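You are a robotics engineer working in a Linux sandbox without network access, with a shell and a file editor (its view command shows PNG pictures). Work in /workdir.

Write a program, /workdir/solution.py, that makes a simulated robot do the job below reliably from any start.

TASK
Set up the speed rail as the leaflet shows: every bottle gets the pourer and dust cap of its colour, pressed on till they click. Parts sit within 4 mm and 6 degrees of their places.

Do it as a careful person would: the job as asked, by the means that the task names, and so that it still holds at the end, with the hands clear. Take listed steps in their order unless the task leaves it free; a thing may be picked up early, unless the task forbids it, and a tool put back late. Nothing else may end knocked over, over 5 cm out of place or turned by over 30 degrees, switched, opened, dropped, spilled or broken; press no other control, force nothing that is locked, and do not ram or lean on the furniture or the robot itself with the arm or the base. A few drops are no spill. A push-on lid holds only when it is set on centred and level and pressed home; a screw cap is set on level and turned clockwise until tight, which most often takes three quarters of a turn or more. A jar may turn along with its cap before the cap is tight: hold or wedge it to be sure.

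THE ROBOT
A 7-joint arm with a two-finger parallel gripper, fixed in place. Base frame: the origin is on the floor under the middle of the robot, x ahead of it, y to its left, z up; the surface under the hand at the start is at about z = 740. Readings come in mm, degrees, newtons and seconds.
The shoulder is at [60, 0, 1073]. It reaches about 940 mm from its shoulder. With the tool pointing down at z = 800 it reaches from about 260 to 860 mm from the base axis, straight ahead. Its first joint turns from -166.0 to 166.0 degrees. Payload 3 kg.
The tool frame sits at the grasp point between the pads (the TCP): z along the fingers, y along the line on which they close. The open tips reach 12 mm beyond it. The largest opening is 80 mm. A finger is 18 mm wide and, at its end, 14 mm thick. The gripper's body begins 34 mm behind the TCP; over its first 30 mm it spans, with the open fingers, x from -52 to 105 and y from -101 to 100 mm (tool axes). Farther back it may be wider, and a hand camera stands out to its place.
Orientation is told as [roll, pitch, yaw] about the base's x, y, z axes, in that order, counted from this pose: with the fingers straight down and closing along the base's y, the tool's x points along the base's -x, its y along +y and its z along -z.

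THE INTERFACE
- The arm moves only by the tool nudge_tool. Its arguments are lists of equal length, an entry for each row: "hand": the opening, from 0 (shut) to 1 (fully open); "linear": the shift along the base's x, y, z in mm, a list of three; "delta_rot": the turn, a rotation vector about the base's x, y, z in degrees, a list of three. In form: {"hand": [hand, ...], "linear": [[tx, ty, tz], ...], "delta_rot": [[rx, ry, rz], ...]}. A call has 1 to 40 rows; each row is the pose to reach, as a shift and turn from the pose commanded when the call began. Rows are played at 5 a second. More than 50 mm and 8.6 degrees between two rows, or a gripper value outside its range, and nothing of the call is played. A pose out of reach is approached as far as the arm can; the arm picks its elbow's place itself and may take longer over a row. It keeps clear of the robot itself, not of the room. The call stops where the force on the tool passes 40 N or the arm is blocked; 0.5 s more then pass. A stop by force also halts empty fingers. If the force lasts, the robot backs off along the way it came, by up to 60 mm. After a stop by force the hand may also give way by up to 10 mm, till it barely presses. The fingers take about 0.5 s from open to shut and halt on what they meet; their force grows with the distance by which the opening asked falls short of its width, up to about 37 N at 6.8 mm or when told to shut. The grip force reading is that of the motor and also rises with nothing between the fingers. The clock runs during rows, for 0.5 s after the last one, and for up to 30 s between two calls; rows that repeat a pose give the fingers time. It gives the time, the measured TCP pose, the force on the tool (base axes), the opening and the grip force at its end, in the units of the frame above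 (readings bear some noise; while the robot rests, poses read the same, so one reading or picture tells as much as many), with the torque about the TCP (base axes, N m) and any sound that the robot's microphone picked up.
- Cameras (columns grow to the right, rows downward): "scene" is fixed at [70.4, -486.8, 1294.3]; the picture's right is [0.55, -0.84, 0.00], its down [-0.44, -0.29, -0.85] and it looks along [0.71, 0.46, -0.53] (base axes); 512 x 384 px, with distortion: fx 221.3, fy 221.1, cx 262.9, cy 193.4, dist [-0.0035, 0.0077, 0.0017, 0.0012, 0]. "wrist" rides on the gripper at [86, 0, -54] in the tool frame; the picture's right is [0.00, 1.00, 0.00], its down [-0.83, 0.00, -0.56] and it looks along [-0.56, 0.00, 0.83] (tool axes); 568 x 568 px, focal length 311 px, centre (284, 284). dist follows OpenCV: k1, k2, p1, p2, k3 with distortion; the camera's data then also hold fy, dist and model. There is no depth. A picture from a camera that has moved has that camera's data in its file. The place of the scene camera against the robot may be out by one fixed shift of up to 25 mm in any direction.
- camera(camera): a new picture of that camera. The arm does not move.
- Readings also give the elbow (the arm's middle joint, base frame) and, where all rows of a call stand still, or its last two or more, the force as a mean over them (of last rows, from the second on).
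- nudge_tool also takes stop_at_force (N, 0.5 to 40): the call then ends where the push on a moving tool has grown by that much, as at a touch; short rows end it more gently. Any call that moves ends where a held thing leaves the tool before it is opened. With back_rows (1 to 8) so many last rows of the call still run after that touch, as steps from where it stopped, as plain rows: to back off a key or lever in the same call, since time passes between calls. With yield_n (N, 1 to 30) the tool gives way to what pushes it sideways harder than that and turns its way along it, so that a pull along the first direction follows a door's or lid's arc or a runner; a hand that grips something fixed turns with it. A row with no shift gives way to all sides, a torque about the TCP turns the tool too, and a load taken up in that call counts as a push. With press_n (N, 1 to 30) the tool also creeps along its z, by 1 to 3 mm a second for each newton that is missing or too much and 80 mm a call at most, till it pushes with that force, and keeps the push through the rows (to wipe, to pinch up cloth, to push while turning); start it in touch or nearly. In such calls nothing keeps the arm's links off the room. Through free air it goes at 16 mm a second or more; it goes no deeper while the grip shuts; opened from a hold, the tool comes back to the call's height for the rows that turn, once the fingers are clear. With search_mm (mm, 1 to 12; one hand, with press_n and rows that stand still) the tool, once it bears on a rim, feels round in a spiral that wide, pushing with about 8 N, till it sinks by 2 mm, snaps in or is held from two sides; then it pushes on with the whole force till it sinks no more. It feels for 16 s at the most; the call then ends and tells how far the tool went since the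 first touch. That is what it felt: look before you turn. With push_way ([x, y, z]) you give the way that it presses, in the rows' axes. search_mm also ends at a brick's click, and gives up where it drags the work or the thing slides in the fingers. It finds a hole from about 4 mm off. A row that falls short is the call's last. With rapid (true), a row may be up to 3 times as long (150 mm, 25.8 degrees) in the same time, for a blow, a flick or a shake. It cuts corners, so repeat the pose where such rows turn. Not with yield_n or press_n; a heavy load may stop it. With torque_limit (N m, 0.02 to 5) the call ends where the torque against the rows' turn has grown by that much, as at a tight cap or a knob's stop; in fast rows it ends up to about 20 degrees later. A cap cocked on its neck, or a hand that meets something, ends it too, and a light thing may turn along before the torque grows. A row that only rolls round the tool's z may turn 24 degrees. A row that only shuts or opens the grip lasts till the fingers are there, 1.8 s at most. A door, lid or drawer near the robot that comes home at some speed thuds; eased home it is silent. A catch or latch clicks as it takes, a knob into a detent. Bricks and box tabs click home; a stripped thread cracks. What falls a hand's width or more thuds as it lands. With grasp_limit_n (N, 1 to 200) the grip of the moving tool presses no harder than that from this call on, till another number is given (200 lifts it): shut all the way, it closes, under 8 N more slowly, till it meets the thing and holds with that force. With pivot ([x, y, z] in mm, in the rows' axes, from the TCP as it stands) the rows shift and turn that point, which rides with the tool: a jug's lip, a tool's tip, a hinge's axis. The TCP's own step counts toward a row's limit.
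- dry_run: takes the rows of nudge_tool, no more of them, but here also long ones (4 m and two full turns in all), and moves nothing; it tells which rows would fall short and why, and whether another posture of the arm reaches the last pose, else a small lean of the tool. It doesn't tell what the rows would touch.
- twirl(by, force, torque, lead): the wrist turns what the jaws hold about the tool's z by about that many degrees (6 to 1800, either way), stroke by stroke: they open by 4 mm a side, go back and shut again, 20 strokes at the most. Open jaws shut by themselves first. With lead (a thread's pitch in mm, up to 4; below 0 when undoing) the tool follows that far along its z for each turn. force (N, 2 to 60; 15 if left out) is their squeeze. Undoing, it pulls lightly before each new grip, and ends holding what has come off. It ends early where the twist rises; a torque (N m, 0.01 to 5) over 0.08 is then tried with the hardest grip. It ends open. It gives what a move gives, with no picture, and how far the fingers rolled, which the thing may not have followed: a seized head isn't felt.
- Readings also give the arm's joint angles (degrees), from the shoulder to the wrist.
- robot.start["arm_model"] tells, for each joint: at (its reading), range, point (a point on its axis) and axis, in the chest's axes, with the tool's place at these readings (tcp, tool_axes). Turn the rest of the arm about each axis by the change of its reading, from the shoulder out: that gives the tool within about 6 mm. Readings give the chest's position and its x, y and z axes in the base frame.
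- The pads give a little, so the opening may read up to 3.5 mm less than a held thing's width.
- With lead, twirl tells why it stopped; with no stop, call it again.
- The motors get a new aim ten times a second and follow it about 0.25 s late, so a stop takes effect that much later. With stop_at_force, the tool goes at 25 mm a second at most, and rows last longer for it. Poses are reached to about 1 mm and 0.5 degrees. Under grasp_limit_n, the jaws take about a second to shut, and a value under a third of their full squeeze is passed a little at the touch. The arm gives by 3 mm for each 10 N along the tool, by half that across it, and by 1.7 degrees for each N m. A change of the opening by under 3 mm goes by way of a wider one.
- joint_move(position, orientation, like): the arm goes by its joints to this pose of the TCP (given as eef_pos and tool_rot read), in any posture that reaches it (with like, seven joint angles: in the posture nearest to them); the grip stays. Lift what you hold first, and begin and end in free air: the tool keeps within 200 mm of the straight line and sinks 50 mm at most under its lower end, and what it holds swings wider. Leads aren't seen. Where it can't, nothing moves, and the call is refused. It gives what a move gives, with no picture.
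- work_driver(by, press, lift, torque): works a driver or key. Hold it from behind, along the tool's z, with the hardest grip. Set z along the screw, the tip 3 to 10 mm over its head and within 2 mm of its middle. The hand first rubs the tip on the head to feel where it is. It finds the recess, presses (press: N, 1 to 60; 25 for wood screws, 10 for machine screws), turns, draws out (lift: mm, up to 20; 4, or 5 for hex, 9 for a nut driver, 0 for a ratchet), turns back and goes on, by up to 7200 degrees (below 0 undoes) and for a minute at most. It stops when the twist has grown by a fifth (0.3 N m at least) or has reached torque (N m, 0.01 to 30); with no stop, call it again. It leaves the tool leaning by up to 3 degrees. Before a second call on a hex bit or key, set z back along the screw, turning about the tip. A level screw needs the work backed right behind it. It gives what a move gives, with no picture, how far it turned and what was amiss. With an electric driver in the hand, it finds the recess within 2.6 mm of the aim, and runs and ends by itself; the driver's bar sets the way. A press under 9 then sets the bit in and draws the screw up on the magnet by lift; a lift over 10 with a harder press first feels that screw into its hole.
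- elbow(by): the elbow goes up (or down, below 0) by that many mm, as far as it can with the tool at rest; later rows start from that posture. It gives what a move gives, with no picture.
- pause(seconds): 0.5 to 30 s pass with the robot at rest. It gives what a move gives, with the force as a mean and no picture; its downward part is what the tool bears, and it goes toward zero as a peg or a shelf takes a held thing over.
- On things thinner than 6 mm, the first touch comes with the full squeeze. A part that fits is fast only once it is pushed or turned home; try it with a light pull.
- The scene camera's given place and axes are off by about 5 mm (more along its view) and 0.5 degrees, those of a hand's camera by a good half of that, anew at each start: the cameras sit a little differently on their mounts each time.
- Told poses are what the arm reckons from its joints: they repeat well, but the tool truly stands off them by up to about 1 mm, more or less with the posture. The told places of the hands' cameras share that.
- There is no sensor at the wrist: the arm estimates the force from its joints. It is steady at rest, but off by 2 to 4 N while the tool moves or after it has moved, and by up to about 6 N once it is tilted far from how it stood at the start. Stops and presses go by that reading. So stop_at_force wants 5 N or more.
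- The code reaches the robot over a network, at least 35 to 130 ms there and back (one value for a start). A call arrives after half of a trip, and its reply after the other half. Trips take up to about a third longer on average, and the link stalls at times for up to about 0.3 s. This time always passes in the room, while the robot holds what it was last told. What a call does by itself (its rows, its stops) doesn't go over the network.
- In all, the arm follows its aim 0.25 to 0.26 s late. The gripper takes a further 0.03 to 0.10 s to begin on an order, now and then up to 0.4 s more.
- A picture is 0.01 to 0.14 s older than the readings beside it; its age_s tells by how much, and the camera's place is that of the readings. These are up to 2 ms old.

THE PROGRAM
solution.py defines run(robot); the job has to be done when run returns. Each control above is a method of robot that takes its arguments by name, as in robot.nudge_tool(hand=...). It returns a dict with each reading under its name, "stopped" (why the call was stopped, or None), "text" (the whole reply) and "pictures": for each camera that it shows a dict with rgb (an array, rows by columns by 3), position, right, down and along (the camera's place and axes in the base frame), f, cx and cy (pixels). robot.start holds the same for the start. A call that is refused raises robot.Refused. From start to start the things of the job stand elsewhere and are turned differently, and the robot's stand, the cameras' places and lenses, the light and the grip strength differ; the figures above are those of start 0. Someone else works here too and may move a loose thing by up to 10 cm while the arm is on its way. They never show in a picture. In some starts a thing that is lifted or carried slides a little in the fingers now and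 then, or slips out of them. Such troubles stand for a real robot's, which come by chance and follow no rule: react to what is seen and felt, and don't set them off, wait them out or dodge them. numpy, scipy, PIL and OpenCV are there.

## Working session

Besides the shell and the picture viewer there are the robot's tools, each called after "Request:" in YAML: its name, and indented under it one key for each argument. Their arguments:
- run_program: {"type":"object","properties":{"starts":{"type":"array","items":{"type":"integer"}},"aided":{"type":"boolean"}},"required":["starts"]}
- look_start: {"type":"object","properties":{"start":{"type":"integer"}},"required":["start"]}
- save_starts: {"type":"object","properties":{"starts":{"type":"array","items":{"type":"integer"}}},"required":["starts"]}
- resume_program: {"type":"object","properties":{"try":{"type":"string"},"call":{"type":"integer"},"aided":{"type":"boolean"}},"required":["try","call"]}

Start 0 reads:
t: 0.0
eef_pos: [349.5, 134.5, 1093.0]
tool_rot: [0.0, 0.0, 0.0]
wrist_force: [0.0, 0.0, 0.0]
moment: [0.0, 0.0, 0.0]
grip_width: 79.9
finger_force: 0.1
joint angles: [58.8, -49.6, -28.7, 153.1, -22.4, 73.9, 45.8]
elbow: [-6.1, -185.9, 1332.7]
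chest position: [-0.0, -0.1, 1073.0]
chest axes: [[1.0, 0.0, 0.0], [0.0, 1.0, 0.0], [0.0, 0.0, 1.0]]
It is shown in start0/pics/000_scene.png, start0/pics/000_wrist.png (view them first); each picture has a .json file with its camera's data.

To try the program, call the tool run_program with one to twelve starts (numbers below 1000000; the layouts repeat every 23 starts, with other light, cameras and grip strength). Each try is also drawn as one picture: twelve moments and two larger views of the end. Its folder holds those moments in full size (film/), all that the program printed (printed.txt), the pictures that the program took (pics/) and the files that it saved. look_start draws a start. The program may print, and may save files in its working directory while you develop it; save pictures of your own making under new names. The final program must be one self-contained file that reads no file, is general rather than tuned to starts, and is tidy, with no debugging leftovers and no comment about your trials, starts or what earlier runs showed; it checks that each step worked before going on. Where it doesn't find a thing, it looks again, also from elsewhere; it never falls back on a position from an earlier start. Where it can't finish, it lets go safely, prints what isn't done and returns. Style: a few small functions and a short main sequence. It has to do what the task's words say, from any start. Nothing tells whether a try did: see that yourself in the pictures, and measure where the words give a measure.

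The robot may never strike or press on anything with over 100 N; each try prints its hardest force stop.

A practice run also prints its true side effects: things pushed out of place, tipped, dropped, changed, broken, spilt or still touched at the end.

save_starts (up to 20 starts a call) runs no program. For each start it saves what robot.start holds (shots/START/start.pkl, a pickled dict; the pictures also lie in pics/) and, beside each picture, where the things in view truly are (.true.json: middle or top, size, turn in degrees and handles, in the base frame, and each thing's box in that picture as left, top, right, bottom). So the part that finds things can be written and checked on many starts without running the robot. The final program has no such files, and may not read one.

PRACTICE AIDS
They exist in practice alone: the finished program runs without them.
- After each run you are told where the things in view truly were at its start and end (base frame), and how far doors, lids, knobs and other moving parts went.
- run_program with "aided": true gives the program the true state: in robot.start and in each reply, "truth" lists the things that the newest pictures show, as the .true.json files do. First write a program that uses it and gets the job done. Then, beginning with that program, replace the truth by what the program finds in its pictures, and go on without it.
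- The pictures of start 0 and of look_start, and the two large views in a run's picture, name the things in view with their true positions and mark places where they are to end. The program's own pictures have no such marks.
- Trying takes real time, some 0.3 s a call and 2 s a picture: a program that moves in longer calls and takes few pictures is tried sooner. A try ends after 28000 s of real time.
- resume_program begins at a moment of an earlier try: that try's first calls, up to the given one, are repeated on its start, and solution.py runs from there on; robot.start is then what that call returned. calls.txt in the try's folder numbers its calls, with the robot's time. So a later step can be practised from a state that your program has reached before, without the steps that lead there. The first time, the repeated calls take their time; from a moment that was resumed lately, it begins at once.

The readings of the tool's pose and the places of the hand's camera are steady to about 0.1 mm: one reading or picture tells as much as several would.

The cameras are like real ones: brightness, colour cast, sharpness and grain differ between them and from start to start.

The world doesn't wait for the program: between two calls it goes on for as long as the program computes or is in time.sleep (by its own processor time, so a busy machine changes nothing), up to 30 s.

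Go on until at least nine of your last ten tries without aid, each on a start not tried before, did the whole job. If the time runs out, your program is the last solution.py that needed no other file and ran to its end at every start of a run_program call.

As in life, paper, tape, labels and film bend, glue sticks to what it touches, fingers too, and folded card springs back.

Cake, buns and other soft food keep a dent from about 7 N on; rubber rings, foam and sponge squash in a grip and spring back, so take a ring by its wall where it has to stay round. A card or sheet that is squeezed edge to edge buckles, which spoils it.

```bash
cd /workdir; ls -laR . | head -50; cat start0/pics/*.json
```

```text
.:
total 16
drwxr-xr-x  4 agent agent 4096 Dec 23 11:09 .
drwxr-xr-x 22 root  root  4096 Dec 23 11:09 ..
drwxr-xr-x  2 agent agent 4096 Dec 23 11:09 pics
drwxr-xr-x  3 agent agent 4096 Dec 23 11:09 start0

./pics:
total 8
drwxr-xr-x 2 agent agent 4096 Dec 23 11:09 .
drwxr-xr-x 4 agent agent 4096 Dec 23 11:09 ..

./start0:
total 12
drwxr-xr-x 3 agent agent 4096 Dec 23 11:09 .
drwxr-xr-x 4 agent agent 4096 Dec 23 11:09 ..
drwxr-xr-x 2 agent agent 4096 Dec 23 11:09 pics

./start0/pics:
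total 740
drwxr-xr-x 2 agent agent   4096 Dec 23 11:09 .
drwxr-xr-x 3 agent agent   4096 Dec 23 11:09 ..
-rw-r--r-- 1 agent agent    274 Jan  1  1970 000_scene.json
-rw-r--r-- 1 agent agent 305669 Jan  1  1970 000_scene.png
-rw-r--r-- 1 agent agent    194 Jan  1  1970 000_wrist.json
-rw-r--r-- 1 agent agent 433625 Jan  1  1970 000_wrist.png
{"position": [70.4, -486.8, 1294.3], "right": [0.5454, -0.8382, 0.0], "down": [-0.4419, -0.2876, -0.8497], "along": [0.7122, 0.4634, -0.5272], "f": 221.3, "cx": 262.9, "cy": 193.4, "fy": 221.1, "dist": [-0.0035, 0.0077, 0.0017, 0.0012, 0], "model": "radial", "age_s": 0.131}{"position": [262.6, 134.7, 1146.6], "right": [0.0016, 1.0, 0.0009], "down": [0.8273, -0.0018, 0.5618], "along": [0.5618, -0.0002, -0.8273], "f": 310.9, "cx": 284.0, "cy": 284.0, "age_s": 0.127}
```

View /workdir/start0/pics/000_scene.png

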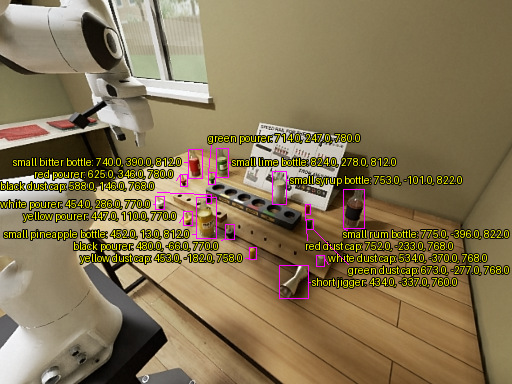

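View /workdir/start0/pics/000_wrist.png

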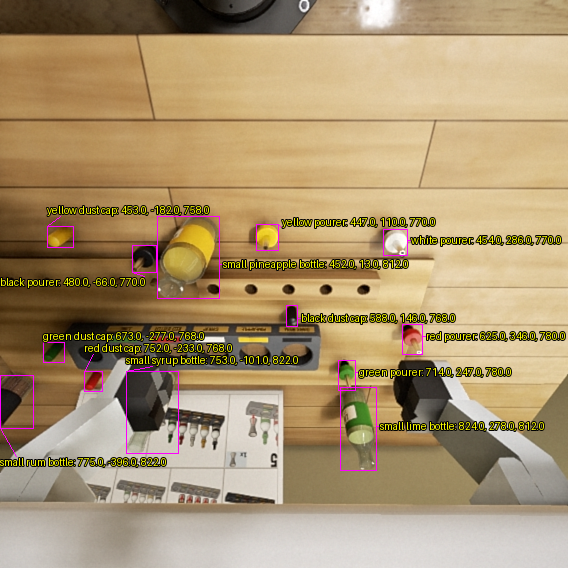

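Request:
save_starts:
  starts: [0,1,2,3,4,5,6,7,8,9,10,11,12,13,14,15,16,17,18,19]

```text
shots/0: start.pkl, pics/000_scene.true.json, pics/000_wrist.true.json
shots/1: start.pkl, pics/000_scene.true.json, pics/000_wrist.true.json
shots/2: start.pkl, pics/000_scene.true.json, pics/000_wrist.true.json
shots/3: start.pkl, pics/000_scene.true.json, pics/000_wrist.true.json
shots/4: start.pkl, pics/000_scene.true.json, pics/000_wrist.true.json
shots/5: start.pkl, pics/000_scene.true.json, pics/000_wrist.true.json
shots/6: start.pkl, pics/000_scene.true.json, pics/000_wrist.true.json
shots/7: start.pkl, pics/000_scene.true.json, pics/000_wrist.true.json
shots/8: start.pkl, pics/000_scene.true.json, pics/000_wrist.true.json
shots/9: start.pkl, pics/000_scene.true.json, pics/000_wrist.true.json
shots/10: start.pkl, pics/000_scene.true.json, pics/000_wrist.true.json
shots/11: start.pkl, pics/000_scene.true.json, pics/000_wrist.true.json
shots/12: start.pkl, pics/000_scene.true.json, pics/000_wrist.true.json
shots/13: start.pkl, pics/000_scene.true.json, pics/000_wrist.true.json
shots/14: start.pkl, pics/000_scene.true.json, pics/000_wrist.true.json
shots/15: start.pkl, pics/000_scene.true.json, pics/000_wrist.true.json
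shots/16: start.pkl, pics/000_scene.true.json, pics/000_wrist.true.json
shots/17: start.pkl, pics/000_scene.true.json, pics/000_wrist.true.json
shots/18: start.pkl, pics/000_scene.true.json, pics/000_wrist.true.json
shots/19: start.pkl, pics/000_scene.true.json, pics/000_wrist.true.json
```

```bash
cd /workdir; ls -R shots | head -30; cat shots/0/pics/*.true.json; nproc; free -g; python3 -c "import cv2,scipy,numpy,sys;print(cv2.__version__,scipy.__version__,numpy.__version__,sys.version)"; pip list 2>/dev/null
```

```text
shots:
0
1
10
11
12
13
14
15
16
17
18
19
2
3
4
5
6
7
8
9

shots/0:
pics
start.pkl

shots/0/pics:
000_scene.json
000_scene.png
000_scene.true.json
{"time_s": 0.0, "things": [{"name": "small rum bottle", "centre": [775.0, -396.0, 822.0], "size": [51.0, 51.0, 145.0], "yaw": 46.0, "tilt": 0, "foot_top_z": [750.0, 895.0], "box": [343, 189, 364, 228]}, {"name": "small pineapple bottle", "centre": [452.0, 13.0, 812.0], "size": [51.0, 51.0, 145.0], "yaw": -6.0, "tilt": 0, "foot_top_z": [740.0, 885.0], "box": [196, 197, 216, 238]}, {"name": "small syrup bottle", "centre": [753.0, -101.0, 822.0], "size": [51.0, 51.0, 145.0], "yaw": -154.0, "tilt": 0, "foot_top_z": [750.0, 895.0], "box": [272, 171, 286, 204]}, {"name": "small bitter bottle", "centre": [740.0, 390.0, 812.0], "size": [51.0, 51.0, 145.0], "yaw": 64.0, "tilt": 0, "foot_top_z": [740.0, 885.0], "box": [188, 149, 202, 178]}, {"name": "small lime bottle", "centre": [824.0, 278.0, 812.0], "size": [51.0, 51.0, 145.0], "yaw": -7.0, "tilt": 0, "foot_top_z": [740.0, 885.0], "box": [216, 148, 228, 177]}, {"name": "short jigger", "centre": [434.0, -337.0, 760.0], "size": [41.0, 41.0, 83.0], "yaw": -94.0, "tilt": 88, "foot_top_z": [731.0, 788.0], "box": [279, 265, 308, 298]}, {"name": "black pourer", "centre":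 [480.0, -66.0, 770.0], "size": [29.0, 29.0, 60.0], "yaw": 171.0, "tilt": 0, "foot_top_z": [740.0, 800.0], "box": [225, 224, 234, 239]}, {"name": "black dust cap", "centre": [588.0, 146.0, 768.0], "size": [18.0, 18.0, 35.0], "yaw": 148.0, "tilt": 0, "foot_top_z": [750.0, 785.0], "box": [206, 194, 211, 203]}, {"name": "yellow pourer", "centre": [447.0, 110.0, 770.0], "size": [29.0, 29.0, 60.0], "yaw": 102.0, "tilt": 0, "foot_top_z": [740.0, 800.0], "box": [183, 211, 192, 225]}, {"name": "yellow dust cap", "centre": [453.0, -182.0, 758.0], "size": [18.0, 18.0, 35.0], "yaw": 101.0, "tilt": 0, "foot_top_z": [740.0, 775.0], "box": [249, 247, 256, 259]}, {"name": "white pourer", "centre": [454.0, 286.0, 770.0], "size": [29.0, 29.0, 60.0], "yaw": 166.0, "tilt": 0, "foot_top_z": [740.0, 800.0], "box": [155, 196, 164, 209]}, {"name": "white dust cap", "centre": [534.0, -370.0, 768.0], "size": [18.0, 18.0, 35.0], "yaw": 23.0, "tilt": 0, "foot_top_z": [750.0, 785.0], "box": [316, 255, 324, 266]}, {"name": "red pourer", "centre": [625.0, 346.0, 780.0], "size": [29.0, 29.0, 60.0], "yaw": -81.0, "tilt": 0, "foot_top_z": [750.0, 810.0], "box": [180, 174, 187, 186]}, {"name": "red dust cap", "centre": [752.0, -233.0, 768.0], "size": [18.0, 18.0, 35.0], "yaw": -75.0, "tilt": 0, "foot_top_z": [750.0, 785.0], "box": [305, 204, 310, 214]}, {"name": "green pourer", "centre": [714.0, 247.0, 780.0], "size": [29.0, 29.0, 60.0], "yaw": 115.0, "tilt": 0, "foot_top_z": [750.0, 810.0], "box": [208, 172, 215, 184]}, {"name": "green dust cap", "centre": [673.0, -277.0, 768.0], "size": [18.0, 18.0, 35.0], "yaw": 26.0, "tilt": 0, "foot_top_z": [750.0, 785.0], "box": [306, 219, 313, 229]}]}{"time_s": 0.0, "things": [{"name": "small rum bottle", "centre": [775.0, -396.0, 822.0], "size": [51.0, 51.0, 145.0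], "yaw": 46.0, "tilt": 0, "foot_top_z": [750.0, 895.0], "box": [0, 375, 33, 428]}, {"name": "small pineapple bottle", "centre": [452.0, 13.0, 812.0], "size": [51.0, 51.0, 145.0], "yaw": -6.0, "tilt": 0, "foot_top_z": [740.0, 885.0], "box": [157, 216, 219, 298]}, {"name": "small syrup bottle", "centre": [753.0, -101.0, 822.0], "size": [51.0, 51.0, 145.0], "yaw": -154.0, "tilt": 0, "foot_top_z": [750.0, 895.0], "box": [126, 371, 178, 453]}, {"name": "small bitter bottle", "centre": [740.0, 390.0, 812.0], "size": [51.0, 51.0, 145.0], "yaw": 64.0, "tilt": 0, "foot_top_z": [740.0, 885.0]}, {"name": "small lime bottle", "centre": [824.0, 278.0, 812.0], "size": [51.0, 51.0, 145.0], "yaw": -7.0, "tilt": 0, "foot_top_z": [740.0, 885.0], "box": [340, 387, 376, 470]}, {"name": "short jigger", "centre": [434.0, -337.0, 760.0], "size": [41.0, 41.0, 83.0], "yaw": -94.0, "tilt": 88, "foot_top_z": [731.0, 788.0]}, {"name": "black pourer", "centre": [480.0, -66.0, 770.0], "size": [29.0, 29.0, 60.0], "yaw": 171.0, "tilt": 0, "foot_top_z": [740.0, 800.0], "box": [132, 245, 156, 272]}, {"name": "black dust cap", "centre": [588.0, 146.0, 768.0], "size": [18.0, 18.0, 35.0], "yaw": 148.0, "tilt": 0, "foot_top_z": [750.0, 785.0], "box": [286, 305, 297, 326]}, {"name": "yellow pourer", "centre": [447.0, 110.0, 770.0], "size": [29.0, 29.0, 60.0], "yaw": 102.0, "tilt": 0, "foot_top_z": [740.0, 800.0], "box": [256, 224, 278, 250]}, {"name": "yellow dust cap", "centre": [453.0, -182.0, 758.0], "size": [18.0, 18.0, 35.0], "yaw": 101.0, "tilt": 0, "foot_top_z": [740.0, 775.0], "box": [47, 226, 73, 247]}, {"name": "white pourer", "centre": [454.0, 286.0, 770.0], "size": [29.0, 29.0, 60.0], "yaw": 166.0, "tilt": 0, "foot_top_z": [740.0, 800.0], "box": [383, 229, 407, 255]}, {"name": "white dust cap", "centre":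 [534.0, -370.0, 768.0], "size": [18.0, 18.0, 35.0], "yaw": 23.0, "tilt": 0, "foot_top_z": [750.0, 785.0]}, {"name": "red pourer", "centre": [625.0, 346.0, 780.0], "size": [29.0, 29.0, 60.0], "yaw": -81.0, "tilt": 0, "foot_top_z": [750.0, 810.0], "box": [402, 324, 422, 354]}, {"name": "red dust cap", "centre": [752.0, -233.0, 768.0], "size": [18.0, 18.0, 35.0], "yaw": -75.0, "tilt": 0, "foot_top_z": [750.0, 785.0], "box": [84, 371, 102, 391]}, {"name": "green pourer", "centre": [714.0, 247.0, 780.0], "size": [29.0, 29.0, 60.0], "yaw": 115.0, "tilt": 0, "foot_top_z": [750.0, 810.0], "box": [338, 360, 355, 390]}, {"name": "green dust cap", "centre": [673.0, -277.0, 768.0], "size": [18.0, 18.0, 35.0], "yaw": 26.0, "tilt": 0, "foot_top_z": [750.0, 785.0], "box": [43, 342, 64, 362]}]}2
               total        used        free      shared  buff/cache   available
Mem:               3           0           3           0           0           3
Swap:              0           0           0
4.12.0 1.16.1 2.3.5 3.13.15 (main, Aug  5 2026, 12:25:43) [GCC 15.3.0]
```

Request:
save_starts:
  starts: [20,21,22,23,24,46]

```text
shots/20: start.pkl, pics/000_scene.true.json, pics/000_wrist.true.json
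shots/21: start.pkl, pics/000_scene.true.json, pics/000_wrist.true.json
shots/22: start.pkl, pics/000_scene.true.json, pics/000_wrist.true.json
shots/23: start.pkl, pics/000_scene.true.json, pics/000_wrist.true.json
shots/24: start.pkl, pics/000_scene.true.json, pics/000_wrist.true.json
shots/46: start.pkl, pics/000_scene.true.json, pics/000_wrist.true.json
```

```bash
cd /workdir; cat > t.py <<'E'
import pickle,json,numpy as np
s=pickle.load(open('shots/0/start.pkl','rb'))
for k,v in s.items():
    if k=='pictures':
        for c,p in v.items(): print(c,{a:(b if a!='rgb' else (b.shape,b.dtype)) for a,b in p.items()})
    else: print(k,repr(v))
for i in [1,2,3,23]:
    s=pickle.load(open(f'shots/{i}/start.pkl','rb'))
    print(i,s['eef_pos'],s['chest position'] if 'chest position' in s else '')
    for t in json.load(open(f'shots/{i}/pics/000_scene.true.json'))['things']: print('  ',t)
E
python3 t.py
python3 -c "
from PIL import Image
a=Image.open('shots/0/pics/000_scene.png').crop((140,100,400,320)).resize((1300,1100),Image.LANCZOS);a.save('/tmp/a.png')
a=Image.open('shots/0/pics/000_wrist.png').resize((1136,1136),Image.LANCZOS);a.save('/tmp/b.png')
"
```

```text
stopped None
text 't: 0.0\neef_pos: [349.5, 134.5, 1093.0]\ntool_rot: [0.0, 0.0, 0.0]\nwrist_force: [0.0, 0.0, 0.0]\nmoment: [0.0, 0.0, 0.0]\ngrip_width: 79.9\nfinger_force: 0.1\njoint angles: [58.8, -49.6, -28.7, 153.1, -22.4, 73.9, 45.8]\nelbow: [-6.1, -185.9, 1332.7]\nchest position: [-0.0, -0.1, 1073.0]\nchest axes: [[1.0, 0.0, 0.0], [0.0, 1.0, 0.0], [0.0, 0.0, 1.0]]'
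t 0.0
eef_pos [349.5, 134.5, 1093.0]
tool_rot [0.0, 0.0, 0.0]
wrist_force [0.0, 0.0, 0.0]
moment [0.0, 0.0, 0.0]
grip_width 79.9
finger_force 0.1
joint angles [58.8, -49.6, -28.7, 153.1, -22.4, 73.9, 45.8]
elbow [-6.1, -185.9, 1332.7]
chest position [-0.0, -0.1, 1073.0]
chest axes [[1.0, 0.0, 0.0], [0.0, 1.0, 0.0], [0.0, 0.0, 1.0]]
scene {'position': array([  70.4, -486.8, 1294.3]), 'right': array([ 0.5454, -0.8382,  0.    ]), 'down': array([-0.4419, -0.2876, -0.8497]), 'along': array([ 0.7122,  0.4634, -0.5272]), 'f': 221.3, 'cx': 262.9, 'cy': 193.4, 'fy': 221.1, 'dist': array([-0.0035,  0.0077,  0.0017,  0.0012,  0.    ]), 'model': 'radial', 'age_s': 0.131, 'rgb': ((384, 512, 3), dtype('uint8'))}
wrist {'position': array([ 262.6,  134.7, 1146.6]), 'right': array([1.6e-03, 1.0e+00, 9.0e-04]), 'down': array([ 0.8273, -0.0018,  0.5618]), 'along': array([ 5.618e-01, -2.000e-04, -8.273e-01]), 'f': 310.9, 'cx': 284.0, 'cy': 284.0, 'age_s': 0.127, 'rgb': ((568, 568, 3), dtype('uint8'))}
arm_model {'at': [58.83, -49.57, -28.73, 153.15, -22.36, 73.94, 45.79], 'range': [[-164.0, 164.0], [-99.0, 99.0], [-164.0, 164.0], [6.0, 174.0], [-164.0, 164.0], [-33.0, 179.0], [-209.0, 119.0]], 'point': [[60.0, 0.0, 0.0], [60.0, 0.0, 0.0], [-64.5, -205.8, 204.9], [-6.3, -186.2, 260.0], [288.3, 71.4, 226.9], [288.3, 71.4, 226.9], [349.6, 134.5, 119.9]], 'axis': [[0.0, 0.0, 1.0], [-0.8556, 0.5176, 0.0], [-0.394, -0.6513, 0.6485], [-0.589, 0.7206, 0.3659], [0.6702, 0.6885, -0.2771], [-0.7165, 0.6976, 0.0004], [-0.0006, -0.0001, -1.0]], 'slides': [False, False, False, False, False, False, False], 'tcp': [349.6, 134.5, 19.9], 'tool_axes': [[-1.0, 0.0004, 0.0006], [0.0004, 1.0, -0.0001], [-0.0006, -0.0001, -1.0]]}
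1 [484.9, -19.5, 1018.7] [-0.1, 0.2, 1073.0]
   {'name': 'small rum bottle', 'centre': [669.0, -491.0, 765.0], 'size': [51.0, 51.0, 145.0], 'yaw': 0.0, 'tilt': 91, 'foot_top_z': [730.0, 801.0], 'box': [270, 80, 286, 103]}
   {'name': 'small pineapple bottle', 'centre': [637.0, 248.0, 822.0], 'size': [51.0, 51.0, 145.0], 'yaw': -66.0, 'tilt': 0, 'foot_top_z': [750.0, 895.0], 'box': [210, 192, 232, 233]}
   {'name': 'small syrup bottle', 'centre': [381.0, -257.0, 765.0], 'size': [51.0, 51.0, 145.0], 'yaw': -84.0, 'tilt': 91, 'foot_top_z': [730.0, 801.0], 'box': [316, 124, 356, 142]}
   {'name': 'small bitter bottle', 'centre': [758.0, 279.0, 822.0], 'size': [51.0, 51.0, 145.0], 'yaw': -40.0, 'tilt': 0, 'foot_top_z': [750.0, 895.0], 'box': [163, 189, 190, 231]}
   {'name': 'small lime bottle', 'centre': [508.0, 349.0, 822.0], 'size': [51.0, 51.0, 145.0], 'yaw': 160.0, 'tilt': 0, 'foot_top_z': [750.0, 895.0], 'box': [242, 238, 265, 279]}
   {'name': 'short jigger', 'centre': [763.0, -13.0, 791.0], 'size': [41.0, 41.0, 83.0], 'yaw': 25.0, 'tilt': 0, 'foot_top_z': [750.0, 833.0], 'box': [210, 137, 224, 162]}
   {'name': 'black pourer', 'centre': [441.0, 137.0, 770.0], 'size': [29.0, 29.0, 60.0], 'yaw': 109.0, 'tilt': 0, 'foot_top_z': [740.0, 800.0], 'box': [293, 202, 303, 217]}
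   {'name': 'black dust cap', 'centre': [469.0, -30.0, 749.0], 'size': [18.0, 18.0, 35.0], 'yaw': 87.0, 'tilt': 90, 'foot_top_z': [736.0, 761.0], 'box': [294, 169, 305, 176]}
   {'name': 'yellow pourer', 'centre': [735.0, 377.0, 770.0], 'size': [29.0, 29.0, 60.0], 'yaw': 118.0, 'tilt': 0, 'foot_top_z': [740.0, 800.0], 'box': [165, 245, 177, 259]}
   {'name': 'yellow dust cap', 'centre': [504.0, -359.0, 768.0], 'size': [18.0, 18.0, 35.0], 'yaw': 76.0, 'tilt': 0, 'foot_top_z': [750.0, 785.0], 'box': [307, 109, 312, 118]}
   {'name': 'white pourer', 'centre': [443.0, 56.0, 757.0], 'size': [29.0, 29.0, 60.0], 'yaw': 81.0, 'tilt': 69, 'foot_top_z': [728.0, 786.0], 'box': [293, 187, 312, 198]}
   {'name': 'white dust cap', 'centre': [773.0, -179.0, 768.0], 'size': [18.0, 18.0, 35.0], 'yaw': 116.0, 'tilt': 0, 'foot_top_z': [750.0, 785.0], 'box': [231, 122, 236, 132]}
   {'name': 'red pourer', 'centre': [734.0, 124.0, 780.0], 'size': [29.0, 29.0, 60.0], 'yaw': 24.0, 'tilt': 0, 'foot_top_z': [750.0, 810.0], 'box': [204, 174, 214, 189]}
   {'name': 'red dust cap', 'centre': [728.0, -238.0, 768.0], 'size': [18.0, 18.0, 35.0], 'yaw': 56.0, 'tilt': 0, 'foot_top_z': [750.0, 785.0], 'box': [246, 115, 251, 125]}
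   {'name': 'green pourer', 'centre': [750.0, -94.0, 780.0], 'size': [29.0, 29.0, 60.0], 'yaw': 66.0, 'tilt': 0, 'foot_top_z': [750.0, 810.0], 'box': [226, 132, 234, 146]}
   {'name': 'green dust cap', 'centre': [481.0, -92.0, 758.0], 'size': [18.0, 18.0, 35.0], 'yaw': 127.0, 'tilt': 0, 'foot_top_z': [740.0, 775.0], 'box': [298, 154, 303, 164]}
2 [422.2, -236.3, 1096.4] [-0.1, -0.1, 1072.9]
   {'name': 'small rum bottle', 'centre': [780.0, -384.0, 766.0], 'size': [51.0, 51.0, 145.0], 'yaw': 3.0, 'tilt': 90, 'foot_top_z': [730.0, 802.0], 'box': [259, 163, 279, 178]}
   {'name': 'small pineapple bottle', 'centre': [597.0, 411.0, 822.0], 'size': [51.0, 51.0, 145.0], 'yaw': -48.0, 'tilt': 0, 'foot_top_z': [750.0, 895.0], 'box': [134, 258, 163, 297]}
   {'name': 'small syrup bottle', 'centre': [885.0, -197.0, 765.0], 'size': [51.0, 51.0, 145.0], 'yaw': -88.0, 'tilt': 91, 'foot_top_z': [730.0, 801.0], 'box': [229, 171, 246, 185]}
   {'name': 'small bitter bottle', 'centre': [451.0, 304.0, 812.0], 'size': [51.0, 51.0, 145.0], 'yaw': -33.0, 'tilt': 0, 'foot_top_z': [740.0, 885.0], 'box': [197, 265, 218, 304]}
   {'name': 'small lime bottle', 'centre': [639.0, 505.0, 812.0], 'size': [51.0, 51.0, 145.0], 'yaw': 177.0, 'tilt': 0, 'foot_top_z': [740.0, 885.0], 'box': [93, 273, 127, 313]}
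   {'name': 'short jigger', 'centre': [762.0, -43.0, 791.0], 'size': [41.0, 41.0, 83.0], 'yaw': -135.0, 'tilt': 0, 'foot_top_z': [750.0, 833.0], 'box': [220, 184, 231, 204]}
   {'name': 'black pourer', 'centre': [766.0, 65.0, 780.0], 'size': [29.0, 29.0, 60.0], 'yaw': -44.0, 'tilt': 0, 'foot_top_z': [750.0, 810.0], 'box': [204, 202, 211, 213]}
   {'name': 'black dust cap', 'centre': [578.0, 106.0, 768.0], 'size': [18.0, 18.0, 35.0], 'yaw': 56.0, 'tilt': 0, 'foot_top_z': [750.0, 785.0], 'box': [227, 231, 232, 240]}
   {'name': 'yellow pourer', 'centre': [704.0, 441.0, 780.0], 'size': [29.0, 29.0, 60.0], 'yaw': -109.0, 'tilt': 0, 'foot_top_z': [750.0, 810.0], 'box': [122, 265, 132, 279]}
   {'name': 'yellow dust cap', 'centre': [688.0, -314.0, 758.0], 'size': [18.0, 18.0, 35.0], 'yaw': 156.0, 'tilt': 0, 'foot_top_z': [740.0, 775.0], 'box': [274, 179, 277, 185]}
   {'name': 'white pourer', 'centre': [461.0, 232.0, 770.0], 'size': [29.0, 29.0, 60.0], 'yaw': 176.0, 'tilt': 0, 'foot_top_z': [740.0, 800.0], 'box': [220, 268, 229, 281]}
   {'name': 'white dust cap', 'centre': [471.0, 93.0, 758.0], 'size': [18.0, 18.0, 35.0], 'yaw': 60.0, 'tilt': 0, 'foot_top_z': [740.0, 775.0], 'box': [249, 245, 254, 255]}
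   {'name': 'red pourer', 'centre': [805.0, 357.0, 770.0], 'size': [29.0, 29.0, 60.0], 'yaw': 140.0, 'tilt': 0, 'foot_top_z': [740.0, 800.0], 'box': [134, 237, 144, 249]}
   {'name': 'red dust cap', 'centre': [474.0, -177.0, 749.0], 'size': [18.0, 18.0, 35.0], 'yaw': 89.0, 'tilt': 90, 'foot_top_z': [736.0, 761.0], 'box': [288, 211, 296, 217]}
   {'name': 'green pourer', 'centre': [683.0, 336.0, 780.0], 'size': [29.0, 29.0, 60.0], 'yaw': -94.0, 'tilt': 0, 'foot_top_z': [750.0, 810.0], 'box': [155, 248, 165, 262]}
   {'name': 'green dust cap', 'centre': [632.0, -219.0, 768.0], 'size': [18.0, 18.0, 35.0], 'yaw': -43.0, 'tilt': 0, 'foot_top_z': [750.0, 785.0], 'box': [269, 189, 274, 197]}
3 [531.6, -24.4, 1031.5] [-0.1, 0.1, 1072.9]
   {'name': 'small rum bottle', 'centre': [878.0, -322.0, 765.0], 'size': [51.0, 51.0, 145.0], 'yaw': -83.0, 'tilt': 91, 'foot_top_z': [735.0, 795.0], 'box': [232, 86, 252, 100]}
   {'name': 'small pineapple bottle', 'centre': [451.0, 57.0, 812.0], 'size': [51.0, 51.0, 145.0], 'yaw': -155.0, 'tilt': 0, 'foot_top_z': [740.0, 885.0], 'box': [246, 147, 261, 184]}
   {'name': 'small syrup bottle', 'centre': [731.0, -432.0, 812.0], 'size': [51.0, 51.0, 145.0], 'yaw': -39.0, 'tilt': 0, 'foot_top_z': [740.0, 885.0], 'box': [269, 66, 280, 98]}
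   {'name': 'small bitter bottle', 'centre': [668.0, 271.0, 822.0], 'size': [51.0, 51.0, 145.0], 'yaw': -171.0, 'tilt': 0, 'foot_top_z': [750.0, 895.0], 'box': [153, 153, 178, 189]}
   {'name': 'small lime bottle', 'centre': [459.0, 186.0, 812.0], 'size': [51.0, 51.0, 145.0], 'yaw': -92.0, 'tilt': 0, 'foot_top_z': [740.0, 885.0], 'box': [218, 169, 237, 206]}
   {'name': 'short jigger', 'centre': [602.0, -442.0, 760.0], 'size': [41.0, 41.0, 83.0], 'yaw': -1.0, 'tilt': 88, 'foot_top_z': [731.0, 788.0], 'box': [288, 93, 304, 108]}
   {'name': 'black pourer', 'centre': [567.0, 92.0, 780.0], 'size': [29.0, 29.0, 60.0], 'yaw': 77.0, 'tilt': 0, 'foot_top_z': [750.0, 810.0], 'box': [220, 156, 228, 169]}
   {'name': 'black dust cap', 'centre': [506.0, -36.0, 768.0], 'size': [18.0, 18.0, 35.0], 'yaw': 97.0, 'tilt': 0, 'foot_top_z': [750.0, 785.0], 'box': [256, 150, 261, 158]}
   {'name': 'yellow pourer', 'centre': [573.0, 175.0, 780.0], 'size': [29.0, 29.0, 60.0], 'yaw': -4.0, 'tilt': 0, 'foot_top_z': [750.0, 810.0], 'box': [203, 169, 212, 182]}
   {'name': 'yellow dust cap', 'centre': [780.0, -119.0, 768.0], 'size': [18.0, 18.0, 35.0], 'yaw': 142.0, 'tilt': 0, 'foot_top_z': [750.0, 785.0], 'box': [222, 113, 226, 121]}
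   {'name': 'white pourer', 'centre': [463.0, -131.0, 757.0], 'size': [29.0, 29.0, 60.0], 'yaw': -68.0, 'tilt': 69, 'foot_top_z': [728.0, 786.0], 'box': [274, 144, 288, 151]}
   {'name': 'white dust cap', 'centre': [768.0, -197.0, 768.0], 'size': [18.0, 18.0, 35.0], 'yaw': 173.0, 'tilt': 0, 'foot_top_z': [750.0, 785.0], 'box': [235, 106, 240, 114]}
   {'name': 'red pourer', 'centre': [708.0, 405.0, 770.0], 'size': [29.0, 29.0, 60.0], 'yaw': 44.0, 'tilt': 0, 'foot_top_z': [740.0, 800.0], 'box': [125, 192, 135, 204]}
   {'name': 'red dust cap', 'centre': [474.0, -107.0, 749.0], 'size': [18.0, 18.0, 35.0], 'yaw': -96.0, 'tilt': 90, 'foot_top_z': [736.0, 761.0], 'box': [271, 146, 280, 154]}
   {'name': 'green pourer', 'centre': [483.0, 259.0, 770.0], 'size': [29.0, 29.0, 60.0], 'yaw': -154.0, 'tilt': 0, 'foot_top_z': [740.0, 800.0], 'box': [203, 198, 213, 212]}
   {'name': 'green dust cap', 'centre': [471.0, -284.0, 749.0], 'size': [18.0, 18.0, 35.0], 'yaw': -86.0, 'tilt': 90, 'foot_top_z': [736.0, 761.0], 'box': [296, 126, 304, 132]}
23 [508.5, -88.1, 1003.5] [0.1, -0.1, 1073.0]
   {'name': 'small rum bottle', 'centre': [775.0, -396.0, 822.0], 'size': [51.0, 51.0, 145.0], 'yaw': 46.0, 'tilt': 0, 'foot_top_z': [750.0, 895.0], 'box': [160, 143, 177, 168]}
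   {'name': 'small pineapple bottle', 'centre': [452.0, 13.0, 812.0], 'size': [51.0, 51.0, 145.0], 'yaw': -6.0, 'tilt': 0, 'foot_top_z': [740.0, 885.0], 'box': [224, 197, 239, 224]}
   {'name': 'small syrup bottle', 'centre': [753.0, -101.0, 822.0], 'size': [51.0, 51.0, 145.0], 'yaw': -154.0, 'tilt': 0, 'foot_top_z': [750.0, 895.0], 'box': [150, 181, 172, 209]}
   {'name': 'small bitter bottle', 'centre': [740.0, 390.0, 812.0], 'size': [51.0, 51.0, 145.0], 'yaw': 64.0, 'tilt': 0, 'foot_top_z': [740.0, 885.0], 'box': [100, 323, 147, 352]}
   {'name': 'small lime bottle', 'centre': [824.0, 278.0, 812.0], 'size': [51.0, 51.0, 145.0], 'yaw': -7.0, 'tilt': 0, 'foot_top_z': [740.0, 885.0], 'box': [85, 282, 130, 310]}
   {'name': 'short jigger', 'centre': [434.0, -337.0, 760.0], 'size': [41.0, 41.0, 83.0], 'yaw': -94.0, 'tilt': 88, 'foot_top_z': [731.0, 788.0], 'box': [226, 160, 242, 168]}
   {'name': 'black pourer', 'centre': [480.0, -66.0, 770.0], 'size': [29.0, 29.0, 60.0], 'yaw': 171.0, 'tilt': 0, 'foot_top_z': [740.0, 800.0], 'box': [222, 197, 229, 206]}
   {'name': 'black dust cap', 'centre': [588.0, 146.0, 768.0], 'size': [18.0, 18.0, 35.0], 'yaw': 148.0, 'tilt': 0, 'foot_top_z': [750.0, 785.0], 'box': [194, 245, 201, 253]}
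   {'name': 'yellow pourer', 'centre': [447.0, 110.0, 770.0], 'size': [29.0, 29.0, 60.0], 'yaw': 102.0, 'tilt': 0, 'foot_top_z': [740.0, 800.0], 'box': [231, 231, 239, 241]}
   {'name': 'yellow dust cap', 'centre': [453.0, -182.0, 758.0], 'size': [18.0, 18.0, 35.0], 'yaw': 101.0, 'tilt': 0, 'foot_top_z': [740.0, 775.0], 'box': [229, 182, 234, 189]}
   {'name': 'white pourer', 'centre': [454.0, 286.0, 770.0], 'size': [29.0, 29.0, 60.0], 'yaw': 166.0, 'tilt': 0, 'foot_top_z': [740.0, 800.0], 'box': [230, 278, 239, 289]}
   {'name': 'white dust cap', 'centre': [534.0, -370.0, 768.0], 'size': [18.0, 18.0, 35.0], 'yaw': 23.0, 'tilt': 0, 'foot_top_z': [750.0, 785.0], 'box': [214, 159, 218, 165]}
   {'name': 'red pourer', 'centre': [625.0, 346.0, 780.0], 'size': [29.0, 29.0, 60.0], 'yaw': -81.0, 'tilt': 0, 'foot_top_z': [750.0, 810.0], 'box': [171, 306, 183, 318]}
   {'name': 'red dust cap', 'centre': [752.0, -233.0, 768.0], 'size': [18.0, 18.0, 35.0], 'yaw': -75.0, 'tilt': 0, 'foot_top_z': [750.0, 785.0], 'box': [168, 179, 174, 186]}
   {'name': 'green pourer', 'centre': [714.0, 247.0, 780.0], 'size': [29.0, 29.0, 60.0], 'yaw': 115.0, 'tilt': 0, 'foot_top_z': [750.0, 810.0], 'box': [149, 276, 160, 288]}
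   {'name': 'green dust cap', 'centre': [673.0, -277.0, 768.0], 'size': [18.0, 18.0, 35.0], 'yaw': 26.0, 'tilt': 0, 'foot_top_z': [750.0, 785.0], 'box': [185, 172, 191, 178]}
```

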